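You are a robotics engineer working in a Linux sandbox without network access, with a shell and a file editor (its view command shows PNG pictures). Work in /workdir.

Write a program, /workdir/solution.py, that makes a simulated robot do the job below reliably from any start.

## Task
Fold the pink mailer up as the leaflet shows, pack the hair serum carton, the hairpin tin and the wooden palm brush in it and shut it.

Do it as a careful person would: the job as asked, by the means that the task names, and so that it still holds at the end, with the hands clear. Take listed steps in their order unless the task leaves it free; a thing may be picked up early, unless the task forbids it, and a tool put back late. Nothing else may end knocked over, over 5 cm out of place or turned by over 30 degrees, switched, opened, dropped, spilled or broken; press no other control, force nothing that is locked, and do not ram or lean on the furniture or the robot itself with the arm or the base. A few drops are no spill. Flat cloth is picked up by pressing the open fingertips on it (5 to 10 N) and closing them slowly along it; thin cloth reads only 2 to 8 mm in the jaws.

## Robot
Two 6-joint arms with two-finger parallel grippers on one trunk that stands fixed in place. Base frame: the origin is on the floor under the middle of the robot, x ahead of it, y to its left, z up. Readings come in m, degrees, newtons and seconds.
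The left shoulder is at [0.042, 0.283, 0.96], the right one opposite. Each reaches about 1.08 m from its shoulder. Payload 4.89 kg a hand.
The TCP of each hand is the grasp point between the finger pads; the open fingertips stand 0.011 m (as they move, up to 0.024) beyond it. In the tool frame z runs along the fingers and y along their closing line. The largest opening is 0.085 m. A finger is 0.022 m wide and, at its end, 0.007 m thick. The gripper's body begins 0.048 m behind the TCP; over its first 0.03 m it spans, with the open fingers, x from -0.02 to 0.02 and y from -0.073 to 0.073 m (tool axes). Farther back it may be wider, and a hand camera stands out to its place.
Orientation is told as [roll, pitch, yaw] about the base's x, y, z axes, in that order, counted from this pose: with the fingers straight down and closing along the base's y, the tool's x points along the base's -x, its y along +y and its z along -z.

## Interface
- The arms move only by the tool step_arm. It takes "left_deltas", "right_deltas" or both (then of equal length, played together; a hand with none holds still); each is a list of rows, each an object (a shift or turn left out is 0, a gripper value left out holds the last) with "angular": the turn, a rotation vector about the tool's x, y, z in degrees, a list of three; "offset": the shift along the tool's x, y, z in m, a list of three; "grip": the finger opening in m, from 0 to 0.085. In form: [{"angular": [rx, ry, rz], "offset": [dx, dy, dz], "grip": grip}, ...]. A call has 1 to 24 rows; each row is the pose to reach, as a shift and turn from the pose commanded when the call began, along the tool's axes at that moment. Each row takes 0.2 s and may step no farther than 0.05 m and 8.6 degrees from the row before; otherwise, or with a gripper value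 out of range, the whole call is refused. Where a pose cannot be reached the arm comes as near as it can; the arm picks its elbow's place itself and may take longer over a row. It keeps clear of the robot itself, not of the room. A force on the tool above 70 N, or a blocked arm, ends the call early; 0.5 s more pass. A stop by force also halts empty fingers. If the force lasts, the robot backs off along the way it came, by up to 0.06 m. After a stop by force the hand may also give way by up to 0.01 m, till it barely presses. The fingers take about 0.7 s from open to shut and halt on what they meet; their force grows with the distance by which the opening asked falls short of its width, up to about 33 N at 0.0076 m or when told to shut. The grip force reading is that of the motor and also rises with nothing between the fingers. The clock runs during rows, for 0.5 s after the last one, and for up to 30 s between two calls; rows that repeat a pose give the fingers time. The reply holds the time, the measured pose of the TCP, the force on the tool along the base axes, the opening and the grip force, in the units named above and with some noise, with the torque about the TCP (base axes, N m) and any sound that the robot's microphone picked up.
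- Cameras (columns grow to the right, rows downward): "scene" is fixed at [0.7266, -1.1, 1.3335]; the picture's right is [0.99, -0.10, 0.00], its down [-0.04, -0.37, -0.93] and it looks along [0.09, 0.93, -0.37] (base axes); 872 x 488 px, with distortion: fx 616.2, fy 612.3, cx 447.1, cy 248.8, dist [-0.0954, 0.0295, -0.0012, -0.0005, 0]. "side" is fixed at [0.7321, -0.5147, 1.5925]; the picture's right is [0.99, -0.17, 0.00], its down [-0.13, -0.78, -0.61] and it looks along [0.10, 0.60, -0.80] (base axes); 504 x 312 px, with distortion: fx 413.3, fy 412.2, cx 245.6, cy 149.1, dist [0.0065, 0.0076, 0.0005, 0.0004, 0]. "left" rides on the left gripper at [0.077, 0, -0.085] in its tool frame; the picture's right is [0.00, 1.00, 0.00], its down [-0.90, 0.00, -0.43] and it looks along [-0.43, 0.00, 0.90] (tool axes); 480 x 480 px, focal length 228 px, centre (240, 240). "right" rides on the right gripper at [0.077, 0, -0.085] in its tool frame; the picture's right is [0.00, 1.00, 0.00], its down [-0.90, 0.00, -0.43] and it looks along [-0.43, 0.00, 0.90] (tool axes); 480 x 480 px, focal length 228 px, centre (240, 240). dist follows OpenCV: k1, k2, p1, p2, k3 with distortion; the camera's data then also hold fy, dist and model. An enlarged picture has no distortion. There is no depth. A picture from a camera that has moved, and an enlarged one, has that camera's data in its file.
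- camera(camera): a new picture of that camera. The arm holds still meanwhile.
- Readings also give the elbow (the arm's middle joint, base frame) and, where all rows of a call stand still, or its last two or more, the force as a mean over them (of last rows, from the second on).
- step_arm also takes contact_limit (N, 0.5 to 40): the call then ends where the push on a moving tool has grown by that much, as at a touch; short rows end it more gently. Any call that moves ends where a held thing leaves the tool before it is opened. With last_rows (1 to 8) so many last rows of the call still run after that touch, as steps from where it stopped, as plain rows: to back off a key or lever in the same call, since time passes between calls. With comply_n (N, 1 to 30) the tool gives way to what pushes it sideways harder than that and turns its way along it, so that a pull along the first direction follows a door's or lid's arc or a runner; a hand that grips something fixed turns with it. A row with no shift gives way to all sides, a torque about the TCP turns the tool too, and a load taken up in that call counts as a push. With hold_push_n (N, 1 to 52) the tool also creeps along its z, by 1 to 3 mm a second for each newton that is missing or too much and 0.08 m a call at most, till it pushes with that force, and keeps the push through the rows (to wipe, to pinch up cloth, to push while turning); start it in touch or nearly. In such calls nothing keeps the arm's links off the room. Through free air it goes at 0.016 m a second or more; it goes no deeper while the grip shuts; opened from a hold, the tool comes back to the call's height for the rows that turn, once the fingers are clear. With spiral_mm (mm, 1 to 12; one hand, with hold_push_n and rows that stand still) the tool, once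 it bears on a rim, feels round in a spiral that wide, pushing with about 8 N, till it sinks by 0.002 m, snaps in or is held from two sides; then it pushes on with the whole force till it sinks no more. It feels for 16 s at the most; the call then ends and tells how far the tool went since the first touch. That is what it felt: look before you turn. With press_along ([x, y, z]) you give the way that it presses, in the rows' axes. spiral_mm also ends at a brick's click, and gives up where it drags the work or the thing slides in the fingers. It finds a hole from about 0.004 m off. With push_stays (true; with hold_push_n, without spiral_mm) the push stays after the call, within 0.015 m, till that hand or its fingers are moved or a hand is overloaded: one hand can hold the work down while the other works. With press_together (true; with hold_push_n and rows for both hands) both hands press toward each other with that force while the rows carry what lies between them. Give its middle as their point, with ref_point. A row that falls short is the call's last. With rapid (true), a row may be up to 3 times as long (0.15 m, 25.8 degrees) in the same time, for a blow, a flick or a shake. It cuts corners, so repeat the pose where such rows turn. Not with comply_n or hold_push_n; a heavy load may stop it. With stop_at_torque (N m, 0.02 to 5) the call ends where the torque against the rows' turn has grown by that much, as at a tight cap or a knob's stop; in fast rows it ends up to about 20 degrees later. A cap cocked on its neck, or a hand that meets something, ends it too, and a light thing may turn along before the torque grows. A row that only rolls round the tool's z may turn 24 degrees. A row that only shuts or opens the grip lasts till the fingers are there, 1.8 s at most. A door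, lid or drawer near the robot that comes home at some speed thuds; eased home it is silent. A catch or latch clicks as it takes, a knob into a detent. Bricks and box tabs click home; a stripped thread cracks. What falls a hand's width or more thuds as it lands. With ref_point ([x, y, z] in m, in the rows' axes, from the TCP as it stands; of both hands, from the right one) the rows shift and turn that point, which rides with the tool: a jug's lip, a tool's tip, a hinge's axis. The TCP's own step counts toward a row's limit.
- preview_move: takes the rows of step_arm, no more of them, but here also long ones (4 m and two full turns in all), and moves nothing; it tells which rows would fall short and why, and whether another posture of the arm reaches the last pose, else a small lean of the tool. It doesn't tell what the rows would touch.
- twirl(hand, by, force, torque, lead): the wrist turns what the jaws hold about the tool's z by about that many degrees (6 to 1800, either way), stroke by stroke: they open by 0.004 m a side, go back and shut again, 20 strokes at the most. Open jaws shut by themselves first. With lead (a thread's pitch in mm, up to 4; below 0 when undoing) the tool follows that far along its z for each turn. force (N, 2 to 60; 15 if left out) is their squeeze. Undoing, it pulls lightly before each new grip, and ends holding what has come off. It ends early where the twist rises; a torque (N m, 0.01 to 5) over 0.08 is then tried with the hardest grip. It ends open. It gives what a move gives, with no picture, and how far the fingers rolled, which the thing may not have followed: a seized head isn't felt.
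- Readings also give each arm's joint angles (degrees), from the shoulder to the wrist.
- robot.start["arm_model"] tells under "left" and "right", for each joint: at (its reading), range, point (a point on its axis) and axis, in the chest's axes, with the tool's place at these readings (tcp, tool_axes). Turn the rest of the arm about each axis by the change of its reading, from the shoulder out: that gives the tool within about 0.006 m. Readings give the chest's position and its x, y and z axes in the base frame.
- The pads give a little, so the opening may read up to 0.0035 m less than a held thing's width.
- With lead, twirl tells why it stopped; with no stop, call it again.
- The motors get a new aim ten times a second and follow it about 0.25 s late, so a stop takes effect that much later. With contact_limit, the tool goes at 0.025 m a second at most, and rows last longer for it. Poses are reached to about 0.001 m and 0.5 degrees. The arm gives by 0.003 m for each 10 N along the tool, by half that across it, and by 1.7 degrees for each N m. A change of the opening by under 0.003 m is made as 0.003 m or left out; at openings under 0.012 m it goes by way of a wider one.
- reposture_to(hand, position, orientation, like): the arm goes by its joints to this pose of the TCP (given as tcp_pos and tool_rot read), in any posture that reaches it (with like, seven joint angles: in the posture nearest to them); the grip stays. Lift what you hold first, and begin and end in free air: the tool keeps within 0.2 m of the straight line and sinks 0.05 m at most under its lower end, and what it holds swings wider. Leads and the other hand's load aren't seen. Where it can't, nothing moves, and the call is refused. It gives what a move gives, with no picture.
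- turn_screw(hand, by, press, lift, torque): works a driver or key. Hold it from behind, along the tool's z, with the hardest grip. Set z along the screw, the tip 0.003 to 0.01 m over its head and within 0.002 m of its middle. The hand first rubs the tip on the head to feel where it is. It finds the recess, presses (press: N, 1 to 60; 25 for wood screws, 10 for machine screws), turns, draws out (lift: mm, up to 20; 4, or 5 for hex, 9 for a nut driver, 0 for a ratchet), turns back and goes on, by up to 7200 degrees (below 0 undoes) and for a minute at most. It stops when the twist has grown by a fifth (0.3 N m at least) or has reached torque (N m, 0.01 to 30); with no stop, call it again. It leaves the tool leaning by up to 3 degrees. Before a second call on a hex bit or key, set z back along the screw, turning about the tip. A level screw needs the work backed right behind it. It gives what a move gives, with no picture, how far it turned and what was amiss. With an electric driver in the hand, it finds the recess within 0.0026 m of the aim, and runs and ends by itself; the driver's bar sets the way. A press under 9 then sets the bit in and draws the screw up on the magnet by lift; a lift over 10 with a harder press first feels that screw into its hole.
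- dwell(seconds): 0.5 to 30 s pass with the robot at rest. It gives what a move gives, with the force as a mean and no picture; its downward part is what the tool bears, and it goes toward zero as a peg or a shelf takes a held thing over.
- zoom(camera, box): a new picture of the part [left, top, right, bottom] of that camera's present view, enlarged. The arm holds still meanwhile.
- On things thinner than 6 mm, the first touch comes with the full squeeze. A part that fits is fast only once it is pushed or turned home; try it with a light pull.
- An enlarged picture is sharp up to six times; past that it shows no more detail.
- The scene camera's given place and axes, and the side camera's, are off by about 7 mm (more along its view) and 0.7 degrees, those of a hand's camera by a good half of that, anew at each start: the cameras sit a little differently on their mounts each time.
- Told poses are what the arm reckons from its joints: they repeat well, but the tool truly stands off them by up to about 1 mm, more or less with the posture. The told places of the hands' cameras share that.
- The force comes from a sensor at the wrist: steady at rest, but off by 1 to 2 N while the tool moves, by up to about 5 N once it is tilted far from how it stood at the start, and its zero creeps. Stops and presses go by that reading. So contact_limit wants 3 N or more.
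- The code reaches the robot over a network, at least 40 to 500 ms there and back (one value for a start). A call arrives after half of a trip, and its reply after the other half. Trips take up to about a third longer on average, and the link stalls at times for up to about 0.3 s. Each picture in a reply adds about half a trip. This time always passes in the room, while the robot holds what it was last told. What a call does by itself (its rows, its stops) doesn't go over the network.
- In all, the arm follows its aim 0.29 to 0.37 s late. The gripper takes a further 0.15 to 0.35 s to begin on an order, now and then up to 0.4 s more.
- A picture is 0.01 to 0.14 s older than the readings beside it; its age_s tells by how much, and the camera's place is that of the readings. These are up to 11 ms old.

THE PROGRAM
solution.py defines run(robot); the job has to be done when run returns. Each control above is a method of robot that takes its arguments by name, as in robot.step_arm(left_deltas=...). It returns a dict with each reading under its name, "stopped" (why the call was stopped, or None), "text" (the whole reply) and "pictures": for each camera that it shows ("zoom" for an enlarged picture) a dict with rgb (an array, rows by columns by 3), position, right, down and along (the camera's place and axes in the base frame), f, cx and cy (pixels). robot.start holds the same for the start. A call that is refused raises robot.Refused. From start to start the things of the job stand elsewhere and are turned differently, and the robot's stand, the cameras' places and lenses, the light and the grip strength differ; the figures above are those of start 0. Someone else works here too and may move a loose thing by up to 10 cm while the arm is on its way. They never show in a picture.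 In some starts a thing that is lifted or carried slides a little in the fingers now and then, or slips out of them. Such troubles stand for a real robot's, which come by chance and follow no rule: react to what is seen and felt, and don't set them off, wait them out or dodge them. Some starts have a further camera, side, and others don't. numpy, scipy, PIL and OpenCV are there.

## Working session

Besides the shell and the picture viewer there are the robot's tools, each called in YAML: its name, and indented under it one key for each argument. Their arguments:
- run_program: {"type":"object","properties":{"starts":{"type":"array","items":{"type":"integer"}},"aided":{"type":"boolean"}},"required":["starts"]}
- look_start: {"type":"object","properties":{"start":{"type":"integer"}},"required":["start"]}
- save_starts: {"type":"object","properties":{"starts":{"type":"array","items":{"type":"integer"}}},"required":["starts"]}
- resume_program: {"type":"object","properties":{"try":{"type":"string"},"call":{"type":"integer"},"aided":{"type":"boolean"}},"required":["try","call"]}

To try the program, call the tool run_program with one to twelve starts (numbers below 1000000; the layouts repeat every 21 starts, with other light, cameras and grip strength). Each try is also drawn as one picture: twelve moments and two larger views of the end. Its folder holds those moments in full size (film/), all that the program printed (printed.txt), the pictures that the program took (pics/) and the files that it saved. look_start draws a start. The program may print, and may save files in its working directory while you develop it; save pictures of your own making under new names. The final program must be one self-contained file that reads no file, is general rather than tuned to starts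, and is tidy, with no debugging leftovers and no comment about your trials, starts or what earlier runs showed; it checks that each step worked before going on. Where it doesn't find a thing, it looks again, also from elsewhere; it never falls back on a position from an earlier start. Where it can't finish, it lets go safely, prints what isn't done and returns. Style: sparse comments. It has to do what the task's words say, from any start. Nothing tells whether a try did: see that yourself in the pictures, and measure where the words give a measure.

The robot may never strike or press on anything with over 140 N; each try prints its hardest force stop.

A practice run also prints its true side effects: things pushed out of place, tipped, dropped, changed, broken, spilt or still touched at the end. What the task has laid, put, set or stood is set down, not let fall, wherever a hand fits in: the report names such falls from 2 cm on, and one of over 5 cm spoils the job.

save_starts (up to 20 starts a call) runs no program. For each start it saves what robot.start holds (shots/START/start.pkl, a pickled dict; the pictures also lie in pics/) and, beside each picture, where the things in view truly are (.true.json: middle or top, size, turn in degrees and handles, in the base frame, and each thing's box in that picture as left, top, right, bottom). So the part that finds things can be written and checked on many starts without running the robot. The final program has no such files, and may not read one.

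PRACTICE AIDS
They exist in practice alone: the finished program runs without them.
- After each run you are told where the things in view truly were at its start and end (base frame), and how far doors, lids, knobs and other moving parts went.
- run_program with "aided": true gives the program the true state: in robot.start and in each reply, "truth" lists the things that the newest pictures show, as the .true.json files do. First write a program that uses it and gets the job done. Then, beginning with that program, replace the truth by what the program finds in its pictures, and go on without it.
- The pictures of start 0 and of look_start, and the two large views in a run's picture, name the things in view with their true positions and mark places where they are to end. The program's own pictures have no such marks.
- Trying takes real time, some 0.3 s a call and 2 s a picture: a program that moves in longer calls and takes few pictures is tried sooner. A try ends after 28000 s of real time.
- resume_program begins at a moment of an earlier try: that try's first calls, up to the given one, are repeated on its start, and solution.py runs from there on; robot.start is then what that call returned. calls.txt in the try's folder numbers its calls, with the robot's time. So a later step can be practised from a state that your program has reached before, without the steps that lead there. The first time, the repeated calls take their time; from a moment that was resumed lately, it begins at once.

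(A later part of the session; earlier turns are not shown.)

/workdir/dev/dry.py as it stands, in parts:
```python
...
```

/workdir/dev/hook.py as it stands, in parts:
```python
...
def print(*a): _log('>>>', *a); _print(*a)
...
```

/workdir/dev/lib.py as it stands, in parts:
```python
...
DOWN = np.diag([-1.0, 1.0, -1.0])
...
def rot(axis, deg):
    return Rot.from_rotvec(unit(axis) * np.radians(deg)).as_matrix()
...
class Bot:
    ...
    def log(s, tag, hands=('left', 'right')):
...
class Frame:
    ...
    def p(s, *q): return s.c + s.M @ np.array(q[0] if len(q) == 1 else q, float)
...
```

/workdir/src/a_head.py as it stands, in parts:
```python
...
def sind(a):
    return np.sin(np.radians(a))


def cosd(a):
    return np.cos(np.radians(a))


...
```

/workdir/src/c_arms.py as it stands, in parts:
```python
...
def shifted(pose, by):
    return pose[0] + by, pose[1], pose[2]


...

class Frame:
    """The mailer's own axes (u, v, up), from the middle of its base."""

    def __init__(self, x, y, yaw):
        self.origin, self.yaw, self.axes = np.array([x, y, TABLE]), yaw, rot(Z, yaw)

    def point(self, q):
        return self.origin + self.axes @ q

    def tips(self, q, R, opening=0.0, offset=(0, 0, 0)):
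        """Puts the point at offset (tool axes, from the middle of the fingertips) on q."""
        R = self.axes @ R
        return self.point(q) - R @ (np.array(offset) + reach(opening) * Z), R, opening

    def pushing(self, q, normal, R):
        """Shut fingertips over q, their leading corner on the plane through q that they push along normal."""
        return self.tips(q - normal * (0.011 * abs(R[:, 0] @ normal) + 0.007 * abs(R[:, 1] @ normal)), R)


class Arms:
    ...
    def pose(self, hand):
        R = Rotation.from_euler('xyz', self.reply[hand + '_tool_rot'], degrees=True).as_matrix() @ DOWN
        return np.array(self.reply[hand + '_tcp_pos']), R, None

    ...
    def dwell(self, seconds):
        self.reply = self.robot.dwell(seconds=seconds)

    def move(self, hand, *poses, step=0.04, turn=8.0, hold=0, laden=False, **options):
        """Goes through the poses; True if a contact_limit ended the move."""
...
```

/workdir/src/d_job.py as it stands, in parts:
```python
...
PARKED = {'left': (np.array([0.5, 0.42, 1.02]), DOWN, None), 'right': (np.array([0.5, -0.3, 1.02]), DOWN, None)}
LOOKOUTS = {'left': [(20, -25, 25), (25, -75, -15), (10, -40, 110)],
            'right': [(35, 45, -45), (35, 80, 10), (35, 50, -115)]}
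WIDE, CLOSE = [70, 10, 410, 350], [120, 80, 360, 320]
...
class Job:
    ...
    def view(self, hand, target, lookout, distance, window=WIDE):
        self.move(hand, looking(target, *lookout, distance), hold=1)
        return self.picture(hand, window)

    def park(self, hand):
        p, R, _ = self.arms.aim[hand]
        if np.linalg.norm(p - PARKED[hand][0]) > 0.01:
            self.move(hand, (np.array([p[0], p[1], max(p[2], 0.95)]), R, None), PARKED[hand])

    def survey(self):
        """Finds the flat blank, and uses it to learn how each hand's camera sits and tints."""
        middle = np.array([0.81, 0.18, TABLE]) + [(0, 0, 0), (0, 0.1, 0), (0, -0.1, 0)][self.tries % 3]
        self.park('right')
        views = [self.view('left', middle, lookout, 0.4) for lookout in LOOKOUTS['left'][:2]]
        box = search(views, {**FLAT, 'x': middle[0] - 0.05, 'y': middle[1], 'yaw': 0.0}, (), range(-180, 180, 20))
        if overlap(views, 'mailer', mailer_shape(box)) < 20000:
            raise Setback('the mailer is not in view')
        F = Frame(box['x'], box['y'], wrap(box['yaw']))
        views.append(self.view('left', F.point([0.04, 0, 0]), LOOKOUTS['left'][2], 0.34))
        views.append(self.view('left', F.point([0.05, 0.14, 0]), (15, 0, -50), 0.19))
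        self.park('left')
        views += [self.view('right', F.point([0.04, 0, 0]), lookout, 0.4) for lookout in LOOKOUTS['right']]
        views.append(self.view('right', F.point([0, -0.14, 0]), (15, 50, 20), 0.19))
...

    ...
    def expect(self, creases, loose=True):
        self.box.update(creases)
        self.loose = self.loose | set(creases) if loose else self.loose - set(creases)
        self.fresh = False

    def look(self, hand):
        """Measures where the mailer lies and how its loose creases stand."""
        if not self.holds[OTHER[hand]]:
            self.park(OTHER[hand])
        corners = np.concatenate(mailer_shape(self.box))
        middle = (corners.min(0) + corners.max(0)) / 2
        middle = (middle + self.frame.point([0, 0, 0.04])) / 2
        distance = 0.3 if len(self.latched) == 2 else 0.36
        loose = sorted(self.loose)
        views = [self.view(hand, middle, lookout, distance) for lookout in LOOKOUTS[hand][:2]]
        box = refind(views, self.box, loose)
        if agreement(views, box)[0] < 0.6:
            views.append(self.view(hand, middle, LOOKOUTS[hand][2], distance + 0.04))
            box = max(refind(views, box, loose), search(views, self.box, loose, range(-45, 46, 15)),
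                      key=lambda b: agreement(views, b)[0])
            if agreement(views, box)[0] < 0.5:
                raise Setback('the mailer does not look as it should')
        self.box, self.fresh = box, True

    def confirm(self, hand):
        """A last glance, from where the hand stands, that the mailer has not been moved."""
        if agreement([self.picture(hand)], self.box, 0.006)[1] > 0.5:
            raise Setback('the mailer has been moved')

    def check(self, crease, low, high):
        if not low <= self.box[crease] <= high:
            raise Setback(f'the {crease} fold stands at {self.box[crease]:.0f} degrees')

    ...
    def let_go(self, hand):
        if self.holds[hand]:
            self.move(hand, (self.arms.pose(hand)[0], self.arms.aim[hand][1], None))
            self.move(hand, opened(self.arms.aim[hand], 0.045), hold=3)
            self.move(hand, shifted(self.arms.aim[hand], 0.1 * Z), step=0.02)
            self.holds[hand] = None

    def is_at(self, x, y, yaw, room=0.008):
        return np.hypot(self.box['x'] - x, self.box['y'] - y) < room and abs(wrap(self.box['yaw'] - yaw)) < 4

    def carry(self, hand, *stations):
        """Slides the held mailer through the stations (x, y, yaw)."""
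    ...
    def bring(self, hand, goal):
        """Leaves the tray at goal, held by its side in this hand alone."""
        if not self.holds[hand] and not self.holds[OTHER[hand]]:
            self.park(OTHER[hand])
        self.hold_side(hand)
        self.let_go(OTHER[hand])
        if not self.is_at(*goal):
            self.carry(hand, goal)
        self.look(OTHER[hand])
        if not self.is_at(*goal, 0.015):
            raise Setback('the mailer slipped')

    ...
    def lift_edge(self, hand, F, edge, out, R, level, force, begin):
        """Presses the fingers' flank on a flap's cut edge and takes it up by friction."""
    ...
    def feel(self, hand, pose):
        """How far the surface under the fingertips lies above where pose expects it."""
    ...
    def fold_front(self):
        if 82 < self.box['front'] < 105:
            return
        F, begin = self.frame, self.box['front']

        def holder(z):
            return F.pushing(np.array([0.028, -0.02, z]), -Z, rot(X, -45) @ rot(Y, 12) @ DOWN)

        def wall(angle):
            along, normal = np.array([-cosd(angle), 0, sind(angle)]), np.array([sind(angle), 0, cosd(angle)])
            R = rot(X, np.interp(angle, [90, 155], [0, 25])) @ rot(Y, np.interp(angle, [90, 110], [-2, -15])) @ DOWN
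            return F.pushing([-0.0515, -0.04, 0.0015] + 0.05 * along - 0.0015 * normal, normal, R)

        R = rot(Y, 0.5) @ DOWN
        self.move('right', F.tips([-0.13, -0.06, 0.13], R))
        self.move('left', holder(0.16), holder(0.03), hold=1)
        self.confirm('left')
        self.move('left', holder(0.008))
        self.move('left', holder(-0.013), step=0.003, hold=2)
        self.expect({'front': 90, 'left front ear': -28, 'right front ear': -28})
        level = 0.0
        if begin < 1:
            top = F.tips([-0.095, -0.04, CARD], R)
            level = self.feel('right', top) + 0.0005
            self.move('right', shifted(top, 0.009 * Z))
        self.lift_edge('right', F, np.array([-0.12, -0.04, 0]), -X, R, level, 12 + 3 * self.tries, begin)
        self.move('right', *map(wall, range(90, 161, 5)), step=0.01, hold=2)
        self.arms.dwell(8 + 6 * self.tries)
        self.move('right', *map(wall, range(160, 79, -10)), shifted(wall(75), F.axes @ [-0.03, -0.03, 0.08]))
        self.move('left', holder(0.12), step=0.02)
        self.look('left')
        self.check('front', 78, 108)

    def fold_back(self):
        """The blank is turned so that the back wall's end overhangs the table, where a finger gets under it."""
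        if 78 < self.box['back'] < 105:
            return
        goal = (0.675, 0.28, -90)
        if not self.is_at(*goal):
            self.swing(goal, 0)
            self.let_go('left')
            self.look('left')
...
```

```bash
            r = f(**k); _S['n'] += 1; _S['t'] = r.get('time_s', _S['t'])
            if name == 'zoom':
                for t in r.get('truth') or []: _S['truth'][t['name'].replace('pink mailer ', '')] = t
            else:
                fr = _sys._getframe(1)
                while fr and fr.f_code.co_name in ('move', 'dwell', 'call', 'view', 'park'): fr = fr.f_back
                extra = [l for l in r['text'].split('\n') if l and not l.startswith(('left_', 'right_', 'time_s', 'chest', 'left joints', 'right joints', 'stopped in'))]
                h = 'left' if 'left_deltas' in k else 'right'; F = np.round(r[h + '_ft_force']).astype(int)
                line = f"   [{_S['n']}] {fr.f_code.co_name}:{fr.f_lineno} {h[0]} F={F} w={r[h + '_grip_width'] * 1000:.1f} z={(r[h + '_tcp_pos'][2] - .74) * 1000:.1f} {(r['stopped'] or '')[:70]} {';'.join(extra)[:120]}"
                _ALL.write(line + '\n'); _ALL.flush()
                if extra or r['stopped'] and 'held thing' not in r['stopped'] and 'contact_limit' not in k: _log(line)
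            return r
        return call
_ALL = open('all.txt', 'w')
def _compare(job, tag):
    T = _S['truth']; b = job.box; s = ''
    if 'pink mailer' in T:
        m = T['pink mailer']; s = f"d=({(b['x'] - m['centre'][0]) * 1000:.1f},{(b['y'] - m['centre'][1]) * 1000:.1f},{wrap(b['yaw'] - m['yaw'] - 90, 180):.1f})"
    tr = {_NAMES[n]: t['now'] for n, t in T.items() if n in _NAMES}
    for n in FLAT:
        if n in job.loose or n in tr and abs(tr[n] - b[n]) > 5: s += f" {_short(n)}={b[n]:.0f}" + (f"/{tr[n]:.0f}" if n in tr else '')
    a = agreement(_S['views'], b) if _S['views'] else (0, 0)
    _log(f"  [{_S['n']}] {tag} ({b['x']:.3f},{b['y']:.3f},{b['yaw']:.0f}) ag={a[0]:.2f}/{len(_S['views'])} {s}")
_picture = Job.picture
def _pic(self, hand, window=WIDE):
    v = _picture(self, hand, window); _S['views'].append(v); return v
Job.picture = _pic
def _dump(job, before, tag):
    _S['looks'] += 1
    _pk.dump({'tag': tag, 'before': before, 'box': job.box, 'loose': job.loose, 'truth': _S['truth'], 'errors': job.errors, 'tints': job.tints,
              'views': [(v.camera, v.told, v.f, v.centre) for v in _S['views']]}, open(f"look{_S['looks']:02d}.pkl", 'wb'))
def _wrap(name):
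    f = getattr(Job, name)
    def g(self, *a):
        _S['truth'] = {}; _S['views'] = []; before = dict(self.box or {})
        try: return f(self, *a)
        finally:
            if self.box:
                if name == 'confirm':
                    ag = agreement(_S['views'], self.box, 0.006); _ALL.write(f'confirm {ag}\n')
                    if ag[1] > 0.25 or ag[0] < 0.4: _log(f"  [{_S['n']}] confirm {a} {ag[0]:.2f} {ag[1]:.2f}")
                else: _compare(self, name + ''.join(' ' + x[0] for x in a))
                _dump(self, before, name)
    setattr(Job, name, g)
for _n in ('look', 'survey', 'confirm'): _wrap(_n)
_spot = spot_good; _GN = {'carton': 'hair serum carton', 'tin': 'hairpin tin', 'brush': 'wooden palm brush'}
def spot_good(view, name, foot):
    it, sh = _spot(view, name, foot); t = _S['truth'].get(_GN[name])
    _log(f"  [{_S['n']}] {name} ({it['x']:.3f},{it['y']:.3f},{it['yaw']:.0f}) sh={sh:.2f}" + (f" d=({(it['x'] - t['centre'][0]) * 1000:.0f},{(it['y'] - t['centre'][1]) * 1000:.0f},{wrap(it['yaw'] - t['yaw'] - 90, 180):.0f}) z={t['foot_top_z']} tilt={t['tilt']}" if t else ''))
    return it, sh
_attempt = Job.attempt; _KEEP = ('errors', 'tints', 'box', 'loose', 'fresh', 'holds', 'latched', 'packed')
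def _att(self, step, *a):
    i = _S['step'] = _S.get('step', -1) + 1
    if i < _FROM: return
    if i > _UPTO: raise GiveUp('dev stop')
    if i == _FROM and _STATE:
        d = _pk.loads(_STATE); _S['n'] = d['n']; self.arms.aim = d['aim']; self.__dict__.update({k: d[k] for k in _KEEP if k in d})
        self.arms.dwell(0.5)
    if i: self.arms.dwell(0.5) if 'left_tcp_pos' not in self.arms.reply else 0
    _pk.dump({'n': _S['n'], 'aim': self.arms.aim, **{k: getattr(self, k) for k in _KEEP}}, open(f'state{i}.pkl', 'wb'))
    _log(f"== {i} {step.__name__} {' '.join(a)} call {_S['n']} t={_S['t']:.0f}")
    return _attempt(self, step, *a)
Job.attempt = _att
_init = Arms.__init__
def _ini(self, robot):
    if 'left_tcp_pos' not in robot.start: robot.start = robot.dwell(seconds=0.5)
    _init(self, robot)
Arms.__init__ = _ini
_run = run
def run(robot): _run(_Proxy(robot))
E
cat > dev/build.py <<'E'
"""build.py [final | FROM RUN] [upto=N]"""
import sys, glob, pickle
src = ''.join(open(f).read() for f in sorted(glob.glob('/workdir/src/*.py')))
a = [x for x in sys.argv[1:] if '=' not in x]; o = dict(x.split('=') for x in sys.argv[1:] if '=' in x)
if a != ['final']:
    state = open(f'/workdir/runs/{a[1]}/state{a[0]}.pkl', 'rb').read() if a else None
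    if state: print('resume at call', pickle.loads(state)['n'])
    src += f"\n_FROM = {a[0] if a else 0}; _UPTO = {o.get('upto', 99)}; _STATE = {state!r}\n" + open('/workdir/dev/hook.py').read()
open('/workdir/solution.py', 'w').write(src)
E
cat > dev/dry.py <<'E'
"""Kinematic dry run of src on a layout: dry.py START [dx dy dyaw] ; env UPTO, V"""
import sys, os, glob; sys.path.insert(0, '/workdir/dev')
from fake import Fake, np
def dry(n, d=(0, 0, 0), upto=99, verbose=False, frm=0):
    ns = {}; exec(''.join(open(f).read() for f in sorted(glob.glob('/workdir/src/*.py'))), ns)
    f = Fake(n); T = {t['name']: t for t in f.start['truth']}; m = T['pink mailer']; Job = ns['Job']; Arms = ns['Arms']; notes = {}
    true = {**ns['FLAT'], 'x': m['centre'][0] + d[0], 'y': m['centre'][1] + d[1], 'yaw': ns['wrap'](m['yaw'] + 90, 180) + d[2]}
    G = {'carton': 'hair serum carton', 'tin': 'hairpin tin', 'brush': 'wooden palm brush'}
    step = f.step_arm
    def step_arm(**k):
        h = 'left' if 'left_deltas' in k else 'right'; prev = np.zeros(3); pr = ns['Rotation'].identity()
        for row in k[h + '_deltas']:
            r_ = ns['Rotation'].from_rotvec(row['angular'], degrees=True)
            assert np.linalg.norm(row['offset'] - prev) < 0.05 and np.degrees((pr.inv() * r_).magnitude()) < 8.6
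            prev = np.array(row['offset']); pr = r_
        r = step(**k); fr = sys._getframe(1)
        while fr.f_code.co_name in ('move', 'view', 'park', 'grasp'): fr = fr.f_back
        where = f'{fr.f_code.co_name}:{fr.f_lineno}<{fr.f_back.f_code.co_name} {h[0]}'
        if r['text'] or verbose: notes.setdefault(where, r['text'] + str(np.delete(r[h + '_joint angles'], 2).astype(int)))
        r['text'] = 'heard: click'; r[h + '_grip_width'] = max(f.g[h], 0.009) + (0.005 if job.holds[h] in G else 0)
        if fr.f_code.co_name == 'lift_edge' and len(k[h + '_deltas']) == 3: r[h + '_ft_force'] = list(job.frame.axes @ fr.f_locals['out'] * 20)
        return r
    f.step_arm = step_arm
    class V:
        camera = 'x'
    Job.picture = lambda s, *a: V()
    ns.update(search=lambda v, b, *a: dict(true), overlap=lambda *a: 1e6, refind=lambda v, b, *a: dict(b), agreement=lambda *a: (1, 0), fit=lambda v, b, *a: b)
    Job.calibrate = lambda s, v, b: b
    def spot(view, name, foot):
        if job.holds['right'] is None and abs(foot - 0.748) > 1e-6: return {'x': job.box['x'], 'y': job.box['y'], 'yaw': 0}, 1
        t = T[G[name]]; return {'x': t['centre'][0], 'y': t['centre'][1], 'z': foot, 'yaw': ns['wrap'](t['yaw'] + 90, 180)}, 1
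    ns['spot_good'] = spot
    job = Job(f)
    for st in job.steps()[:upto + 1]:
        st[1](*st[2:])
    job.withdraw()
    return notes, f.t
if __name__ == '__main__':
    notes, t = dry(int(sys.argv[1]), [float(x) for x in sys.argv[2:5]] or (0, 0, 0), int(os.environ.get('UPTO', 99)), 'V' in os.environ)
    for k, v in notes.items(): print(k, v)
    print('time', round(t))
E
python3 - <<'E'
s=open('/workdir/src/d_job.py').read()
old=s[s.index("        for hand in SIDE:\n            own = [view"):s.index("    def expect(")]
new='''        self.box, self.fresh = self.calibrate(views, {**box, 'yaw': F.yaw}), True

    def calibrate(self, views, box):
        tints = {}
        for hand in SIDE:
            own = [view for view in views if view.camera == hand]
            card = [(view.cover(mailer_shape(box)) > 0) & (view.light > 70) for view in own]
            colours = np.concatenate([np.column_stack([v.red[k], v.blue[k]]) for v, k in zip(own, card)])
            tints[hand] = np.median(colours, axis=0) - (0.31, 0.02)
            for view in own:
                view.balance(tints[hand])
        errors = dict(self.errors)
        box = fit(views, box, {'x': 0.02, 'y': 0.02, 'yaw': 5}, errors)
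        if min(agreement([view], box)[0] for view in views) < 0.6:
            raise Setback('the pictures of the blank do not agree')
        self.errors, self.tints = errors, tints
        return box

'''
open('/workdir/src/d_job.py','w').write(s.replace(old,new))
E
python3 dev/dry.py 9
```

```text
carry:632<bring l GAP 0.016 w3-w3 [  9  40 110 181  99  15]
fold_wing:961<dry l UNREACH 600 [ -21   36   87   98   44 -175]
fold_wing:965<dry l UNREACH 557 [ -12   51   72   81   30 -175]
fold_wing:966<dry l UNREACH 525 [ -11   51   71   80   30 -175]
fold_wing:968<dry l UNREACH 521 [ -11   51   72   82   30 -175]
fold_wing:969<dry l UNREACH 580 [ -20   50   70   70   36 -175]
fold_wing:970<dry l UNREACH 599 [ -22   23   99  108   46 -175]
look:570<fold_wing l UNREACH 906 [  11   17   96  131   86 -175]
fold_tuck:937<dry r UNREACH 422 [   2   38   85  120   40 -175]
fold_tuck:939<dry r UNREACH 370 [   6   58   49   91   29 -175]
fold_tuck:941<dry r UNREACH 437 [  13   54   94  219   54 -175]
fold_tuck:942<dry r UNREACH 421 [  10   45   84  164   43 -175]
fold_tuck:943<dry r UNREACH 364 [  10   45   84  164   43 -175]
fold_tuck:944<dry r UNREACH 443 [  -1   37   96  157   37 -175]
look:570<fold_tuck r UNREACH 836 [  22   22  102  156   77 -175]
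fold_wing:961<dry r UNREACH 443 [  -2   37   93  126   39 -175]
fold_wing:965<dry r UNREACH 402 [   6   54   73  119   22 -175]
fold_wing:966<dry r UNREACH 334 [   6   55   72  118   22 -175]
fold_wing:968<dry r UNREACH 326 [   7   55   72  120   22 -175]
fold_wing:969<dry r UNREACH 434 [  -2   49   79  102   25 -175]
fold_wing:970<dry r UNREACH 443 [  -1   25  102  134   45 -175]
look:570<fold_wing r UNREACH 830 [  23   23  101  156   78 -175]
time 463
```

```bash
cd /workdir && python3 - <<'E'
s=open('/workdir/src/d_job.py').read()
s=s.replace("""LOOKOUTS = {'left': [(20, -25, 25), (25, -75, -15), (10, -40, 110)],
            'right': [(35, 45, -45), (35, 80, 10), (35, 50, -115)]}""","""LOOKOUTS = {'left': [(25, -80, 0), (20, -25, 25), (10, -40, 110)],
            'right': [(35, 85, 0), (35, 45, -45), (35, 50, -115)]}""")
s=s.replace("""            views.append(self.view(hand, middle, LOOKOUTS[hand][2], distance + 0.04))
""","""            views += [self.view(hand, middle, LOOKOUTS[hand][i], distance + 0.06) for i in (2, 1)]
""")
s=s.replace("""        self.let_go(OTHER[hand])
        if not self.is_at(*goal):
            self.carry(hand, goal)""","""        self.let_go(OTHER[hand])
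        if not self.is_at(*goal):
            self.park(OTHER[hand])
            self.carry(hand, goal)""")
open('/workdir/src/d_job.py','w').write(s)
E
python3 dev/dry.py 9; cat > /tmp/d2.py <<'E'
import sys; sys.path.insert(0,'/workdir/dev')
from dry import *
from multiprocessing import Pool
def f(n): return dry(n,upto=int(sys.argv[1]))[0]
with Pool(8) as p:
    for n,r in enumerate(p.map(f,range(21))):
        if r: print(n,'; '.join(f'{k} {v}' for k,v in r.items())[:300])
E
nproc; time python3 /tmp/d2.py 2
```

```text
look:570<fold_ears r UNREACH 638 [ 18  34  72 121  58 175]
look:570<fold_wing r UNREACH 613 [ 13  30  83 126  57 175]
time 463
2
16 fold_front:708<dry l GAP 0.013 fing-w3 [ -1  70  31  62  64 -51]
real	0m12.465s
user	0m22.739s
sys	0m0.360s
```

```bash
cd /workdir && python3 - <<'E'
s=open('/workdir/src/d_job.py').read()
s=s.replace("""LOOKOUTS = {'left': [(25, -80, 0), (20, -25, 25), (10, -40, 110)],
            'right': [(35, 85, 0), (35, 45, -45), (35, 50, -115)]}""","""# (lean, heading, roll) of a hand that looks
LOOKOUTS = {'left': [(28, -105, 90), (25, -30, 30), (8, -60, 60)],
            'right': [(35, 100, -80), (38, 45, -45), (48, 70, -60)]}
ROLLED = {'left': [(25, -80, 0), (20, -25, 25), (10, -40, 110)],
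          'right': [(35, 85, 0), (35, 45, -45), (35, 50, -115)]}""")
s=s.replace("for i in (2, 1)]","for i in (2, 0)]")
s=s.replace("for lookout in LOOKOUTS['left'][:2]]","for lookout in ROLLED['left'][:2]]").replace("LOOKOUTS['left'][2], 0.34","ROLLED['left'][2], 0.34").replace("for lookout in LOOKOUTS['right']]","for lookout in ROLLED['right']]")
open('/workdir/src/d_job.py','w').write(s)
E
python3 dev/dry.py 9; V=1 UPTO=1 python3 dev/dry.py 16; python3 dev/build.py
cat > dev/last.sh <<'E'
#!/bin/bash
# last.sh [N runs] [width]
for d in $(ls -dtr /workdir/runs/* | tail -${1:-1}); do echo "##### $d"; grep -v -E '^(Setback|The mailer|Gave up)' $d/printed.txt | tail -12; cut -c1-${2:-200} $d/log.txt; done
E
```

```text
time 429
survey:530<dry r [ -2  -5 113 108  90  -2]
survey:531<dry l [-10  30  73 103  65 -90]
survey:536<dry l [  3  29  79 116  84  73]
survey:537<dry l [  2  49  70 134  90 -48]
survey:538<dry l [-18  -7 115 108  90 -18]
survey:539<dry r [ 12  41  66 119  57 -69]
survey:540<dry r [ 30  46  75 135  85 -39]
fold_front:710<dry r [41 59 38 96 90 77]
fold_front:711<dry l GAP 0.013 fing-w3 [ -1  70  31  62  64 -51]
fold_front:713<dry l [ -1  72  32  64  64 -51]
fold_front:714<dry l [ -1  73  32  65  64 -51]
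feel:689<fold_front r [ 39  69  35 104  90  75]
feel:690<fold_front r [ 39  70  36 105  90  75]
fold_front:720<dry r [ 39  69  35 104  90  75]
lift_edge:675<fold_front r [ 41  69  37 106  90  77]
lift_edge:681<fold_front r [ 41  69  37 106  90  77]
lift_edge:684<fold_front r [ 39  67  34 100  90  75]
fold_front:722<dry r [ 35  59  67 154  97  73]
fold_front:724<dry r [40 57 42 99 92 76]
fold_front:725<dry l [ -1  68  24  51  64 -51]
look:567<fold_front r [ -2  -5 113 108  90  -2]
look:573<fold_front l [-11  43  50  80  65 -29]
withdraw:1032<dry l [-18  -7 115 108  90 -18]
time 54
```

```bash
cd /workdir && python3 - <<'E'
s=open('/workdir/src/d_job.py').read()
old=s[s.index("        F, begin = self.frame, self.box['front']"):s.index("    def fold_back(self):")]
new='''        F, begin = self.frame, self.box['front']
        upright = rot(Y, 0.5) @ DOWN

        def holder(s, z):
            return F.pushing(np.array([0.028, 0.02 * s, z]), -Z, rot(X, 45 * s) @ rot(Y, 12) @ DOWN)

        def wall(angle):
            along, normal = np.array([-cosd(angle), 0, sind(angle)]), np.array([sind(angle), 0, cosd(angle)])
            R = rot(X, -s * np.interp(angle, [90, 155], [0, 25])) @ rot(Y, np.interp(angle, [90, 110], [-2, -15])) @ DOWN
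            return F.pushing([-0.0515, 0.04 * s, 0.0015] + 0.05 * along - 0.0015 * normal, normal, R)

        hand = min(SIDE, key=lambda h: max(stretch(h, F.tips([-0.08, 0.04 * SIDE[h], 0], upright)),
                                           stretch(OTHER[h], holder(SIDE[h], 0))))
        s, other = SIDE[hand], OTHER[hand]
        self.park(hand)
        self.move(other, holder(s, 0.16), holder(s, 0.03), hold=1)
        self.move(hand, F.tips([-0.15, 0.1 * s, 0.14], upright), F.tips([-0.11, 0.04 * s, 0.05], upright), hold=1) if begin < 15 else None
        self.confirm(other)
        self.move(other, holder(s, 0.008))
        self.move(other, holder(s, -0.013), step=0.003, hold=2)
        self.expect({'front': 90, 'left front ear': -28, 'right front ear': -28})
        level = 0.0
        if begin < 1.5:
            top = F.tips([-0.095, 0.04 * s, CARD], upright)
            level = self.feel(hand, top) + 0.0005
            self.move(hand, shifted(top, 0.009 * Z))
        self.lift_edge(hand, F, np.array([-0.12, 0.04 * s, 0]), -X, upright, level, 12 + 3 * self.tries, begin)
        self.move(hand, *map(wall, range(90, 161, 5)), step=0.01, hold=2)
        self.arms.dwell(8 + 6 * self.tries)
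        self.move(hand, *map(wall, range(160, 79, -10)), shifted(wall(75), F.axes @ [-0.03, 0.03 * s, 0.08]))
        self.park(hand)
        self.move(other, holder(s, 0.12), step=0.02)
        self.look('left')
        self.check('front', 78, 108)

'''
new=new.replace("""        self.move(hand, F.tips([-0.15, 0.1 * s, 0.14], upright), F.tips([-0.11, 0.04 * s, 0.05], upright), hold=1) if begin < 15 else None
""","""        self.move(hand, F.tips([-0.15, 0.1 * s, 0.14], upright), F.tips([-0.135, 0.04 * s, 0.05], upright), hold=1)
""")
s=s.replace(old,new)
open('/workdir/src/d_job.py','w').write(s)
s=open('/workdir/src/c_arms.py').read()
s=s.replace('''class Frame:''','''def stretch(hand, pose):
    """How far the wrist has to be from the arm's mount."""
    return np.linalg.norm(pose[0] - 0.24 * pose[1][:, 2] - [0.06, 0.42 * SIDE[hand], 0.96])


class Frame:''')
open('/workdir/src/c_arms.py','w').write(s)
E
python3 /tmp/d2.py 2; python3 dev/dry.py 9;  python3 dev/build.py
```

```text
time 432
```

run_program:
  starts: [9]
  aided: true

```text
start 9: the program ran to its end; ended at 697 s after 281 calls; force stops 0; side effects: none; picture: runs/031_start9/film.png
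truly, at the start (base frame, m): pink mailer middle [0.776, 0.173, 0.741], turned -99.0 degrees; hair serum carton middle [0.838, -0.153, 0.757], turned -85.0 degrees; pink mailer inside top [0.78, 0.172, 0.743], turned -99.0 degrees; hairpin tin middle [0.754, -0.167, 0.756], turned -78.0 degrees; wooden palm brush middle [0.922, -0.14, 0.757], turned -75.0 degrees; pink mailer left front ear middle [0.712, 0.302, 0.741], turned to -0.0 degrees (shut 90.0, open 0.0); pink mailer front wall middle [0.691, 0.187, 0.741], turned to 0.0 degrees (shut 90.0, open 0.0); pink mailer left outer wall middle [0.798, 0.304, 0.741], turned to -0.0 degrees (shut 90.0, open 0.0); goods board middle [0.838, -0.153, 0.744], turned -81.0 degrees; pink mailer left wall top middle [0.804, 0.341, 0.741], turned to -0.0 degrees (shut 90.0, open 0.0); pink mailer left inner wall middle [0.81, 0.378, 0.741], turned to -0.0 degrees (shut 90.0, open 0.0); pink mailer left back ear middle [0.878, 0.275, 0.741], turned to 0.0 degrees (shut 90.0, open 0.0); pink mailer back wall middle [0.861, 0.158, 0.741], turned to -0.0 degrees (shut 90.0, open 0.0); pink mailer right inner wall middle [0.742, -0.032, 0.741], turned to -0.0 degrees (shut 90.0, open 0.0); pink mailer right front ear middle [0.673, 0.07, 0.741], turned to -0.0 degrees (shut 90.0, open 0.0); hair towel middle [0.989, -0.393, 0.758], its own corners [[0.944, -0.27, 0.744], [1.063, -0.308, 0.743], [1.13, -0.418, 0.743], [0.932, -0.479, 0.743]], 34% lying open
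truly, at the end (base frame, m): pink mailer middle [0.714, 0.235, 0.741], turned -90.0 degrees; hair serum carton middle [0.838, -0.153, 0.757], turned -85.0 degrees; pink mailer inside top [0.718, 0.235, 0.743], turned -90.0 degrees; hairpin tin middle [0.754, -0.167, 0.756], turned -78.0 degrees; wooden palm brush middle [0.922, -0.14, 0.757], turned -75.0 degrees; pink mailer left front ear middle [0.686, 0.331, 0.774], turned to 88.1 degrees (shut 90.0, open 0.0); pink mailer front wall middle [0.664, 0.235, 0.776], turned to 91.6 degrees (shut 90.0, open 0.0); pink mailer left wall top middle [0.714, 0.406, 0.742], turned to -0.0 degrees (shut 90.0, open 0.0); pink mailer left inner wall middle [0.713, 0.443, 0.742], turned to -0.0 degrees (shut 90.0, open 0.0); pink mailer left lid wing middle [0.802, 0.348, 0.848], turned to 0.1 degrees (shut 90.0, open 0.0); pink mailer left outer wall middle [0.714, 0.368, 0.742], turned to 0.0 degrees (shut 90.0, open 0.0); pink mailer left back ear middle [0.745, 0.332, 0.776], turned to 85.5 degrees (shut 90.0, open 0.0); pink mailer lid middle [0.802, 0.236, 0.848], turned to -37.2 degrees (shut 90.0, open 0.0); pink mailer back wall middle [0.768, 0.236, 0.776], turned to 86.6 degrees (shut 90.0, open 0.0); pink mailer tuck flap middle [0.855, 0.236, 0.91], turned to -0.0 degrees (shut 90.0, open 0.0); pink mailer right front ear middle [0.687, 0.14, 0.774], turned to 89.8 degrees (shut 90.0, open 0.0)
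truly, parts that move: pink mailer left front ear turns from 90 (shut) to 0 (open) degrees: -0 at the start, -49.5 to 156.4 on the way, 88.1 at the end; pink mailer front wall turns from 90 (shut) to 0 (open) degrees: 0 at the start, 0 to 152.5 on the way, 91.6 at the end; pink mailer left outer wall turns from 90 (shut) to 0 (open) degrees: -0 at the start, -0 to 0.3 on the way, 0 at the end; pink mailer left wall top turns from 90 (shut) to 0 (open) degrees: -0 at the start, -0 to -0 on the way, -0 at the end; pink mailer left inner wall turns from 90 (shut) to 0 (open) degrees: -0 at the start, -0 to -0 on the way, -0 at the end; pink mailer left back ear turns from 90 (shut) to 0 (open) degrees: 0 at the start, -53.9 to 153.2 on the way, 85.5 at the end; pink mailer back wall turns from 90 (shut) to 0 (open) degrees: -0 at the start, -0 to 153.7 on the way, 86.6 at the end; pink mailer right inner wall turns from 90 (shut) to 0 (open) degrees: -0 at the start, -0 to 48.4 on the way, 40.8 at the end
Setback: the front fold stands at 6 degrees
Setback: the right side wall is not between the fingers
Setback: the edge of the card gave way
Setback: the edge of the card gave way
Setback: the edge of the card gave way
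Gave up (the edge of the card gave way). Not done: the right side, the left side, packing the carton, packing the tin, packing the brush, the left wing, the tuck, the right wing, shutting the lid
```

```bash
cd /workdir && dev/last.sh
```

```text
##### /workdir/runs/031_start9
== 0 g  call 0 t=0
  [18] survey (0.776,0.173,-9) ag=0.95/8 d=(-0.1,-0.5,-0.4)
== 1 fold_front  call 18 t=41
  [44] look l (0.777,0.173,-9) ag=0.95/2 d=(0.5,0.1,-0.2) fr=6/5 lfe=2/-0 rfe=-0/0
>>> Setback: the front fold stands at 6 degrees
  [49] look l (0.778,0.173,-9) ag=0.95/2 d=(0.6,0.3,-0.3) fr=5/5 lfe=1/-0 rfe=2/0
  [72] look l (0.781,0.174,-9) ag=0.95/2 d=(0.6,-0.3,-0.0) fr=92/91 lfe=-27/-27 rfe=-26/-27
== 2 fold_back  call 72 t=191
  [85] look l (0.675,0.279,-90) ag=0.93/2 d=(0.0,-0.1,0.1) fr=90/90 lfe=-26/-27 rfe=-27/-27
  [104] look l (0.677,0.281,-91) ag=0.91/2 d=(0.1,-0.1,-0.6) fr=81/81 ba=85/86 li=-37/-37 lfe=-24/-27 lbe=-31/-29 rfe=-27/-27 rbe=-28/-26
== 3 fold_ears right call 104 t=279
  [114] look r (0.702,0.209,-0) ag=0.88/2 d=(2.0,-1.0,-0.2) fr=90/90 ba=82/82 li=-36/-37 lfe=-28/-27 lbe=-29/-29 rfe=-27/-27 rbe=-27
  [127] look r (0.702,0.210,0) ag=0.91/2 d=(1.0,-0.2,0.0) fr=90/90 ba=76/77 li=-37/-37 lfe=-27/-26 lbe=-29/-28 rfe=91/90 rbe=86/85
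== 4 fold_ears left call 127 t=339
  [149] look l (0.702,0.210,0) ag=0.91/2 d=(0.8,-0.3,0.3) fr=90/90 ba=76/76 li=-38/-37 lfe=90/88 lbe=88/86 rfe=91/90 rbe=85/85
== 5 fold_side right call 149 t=399
  [162] look r (0.708,0.209,-0) ag=0.87/2 d=(0.6,-0.2,-0.1) fr=93/93 ba=92/93 li=-36/-37 lfe=90/90 lbe=91/90 rfe=91/90 rbe=86/84
>>> Setback: the right side wall is not between the fingers
  [190] look l (0.707,0.211,0) ag=0.72/2 d=(1.4,-0.5,0.1) fr=92/92 ba=87/87 li=-38/-37 lfe=90/88 lbe=88/86 rfe=91/90 rbe=87 ro=15 rt=33 ri=145
  [200] look r (0.709,0.210,0) ag=0.78/2 d=(0.7,0.0,0.0) fr=93/93 ba=92/93 li=-36/-37 lfe=90/90 lbe=91/90 rfe=92/90 rbe=86/85 ro=2 rt=6 ri=165
>>> Setback: the edge of the card gave way
  [223] look l (0.710,0.219,0) ag=0.72/2 d=(0.9,-0.7,0.0) fr=92/92 ba=87/86 li=-37/-37 lfe=90/88 lbe=89/86 rfe=92/90 rbe=87 ro=22 rt=37 ri=136
  [233] look r (0.711,0.218,0) ag=0.80/2 d=(0.9,-0.4,0.0) fr=93/93 ba=92/93 li=-36/-37 lfe=90/90 lbe=91/90 rfe=92/90 rbe=87/85 ro=2 rt=1 ri=169
>>> Setback: the edge of the card gave way
  [255] look l (0.713,0.227,0) ag=0.72/2 d=(1.1,-0.7,0.3) fr=92/92 ba=87/86 li=-37/-37 lfe=90/88 lbe=89/86 rfe=92/90 rbe=89 ro=21 rt=28 ri=142
  [265] look r (0.714,0.226,0) ag=0.77/2 d=(1.1,-0.2,0.3) fr=93/93 ba=92/93 li=-36/-37 lfe=91/90 lbe=91/90 rfe=92/90 rbe=86/84 ro=1 rt=11 ri=161
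>>> Setback: the edge of the card gave way
>>> Gave up (the edge of the card gave way). Not done: the right side, the left side, packing the carton, packing the tin, packing the brush, the left wing, the tuck, the right wing, shutting the lid
```

```bash
cd /workdir; ls; wc -l src/*; cat src/a_head.py
```

```text
dev
pics
runs
shots
solution.py
src
start0
   50 src/a_head.py
  318 src/b_vision.py
   99 src/c_arms.py
  612 src/d_job.py
 1079 total
"""Folds the pink mailer, packs the carton, the tin and the brush in it, and shuts it."""
import cv2
import numpy as np
from scipy.ndimage import map_coordinates
from scipy.spatial.transform import Rotation

X, Y, Z = np.eye(3)
DOWN = np.diag([-1.0, 1.0, -1.0])
SIDE = {'left': 1, 'right': -1}
OTHER = {'left': 'right', 'right': 'left'}
TABLE = 0.74
CARD = 0.003


class Setback(Exception):
    """A step went wrong in a way that may be worth another try."""


class GiveUp(Exception):
    pass


def unit(v):
    return np.asarray(v, float) / np.linalg.norm(v)


def rot(axis, degrees):
    return cv2.Rodrigues(unit(axis) * np.radians(degrees))[0]


def sind(a):
    return np.sin(np.radians(a))


def cosd(a):
    return np.cos(np.radians(a))


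def wrap(a, period=360):
    return (a + period / 2) % period - period / 2


def lerp(x, xs, values):
    return np.array([np.interp(x, xs, column) for column in np.array(values, float).T])


def tool(z, y):
    z = unit(z)
    y = unit(y - z * (y @ z))
    return np.column_stack([np.cross(y, z), y, z])
```

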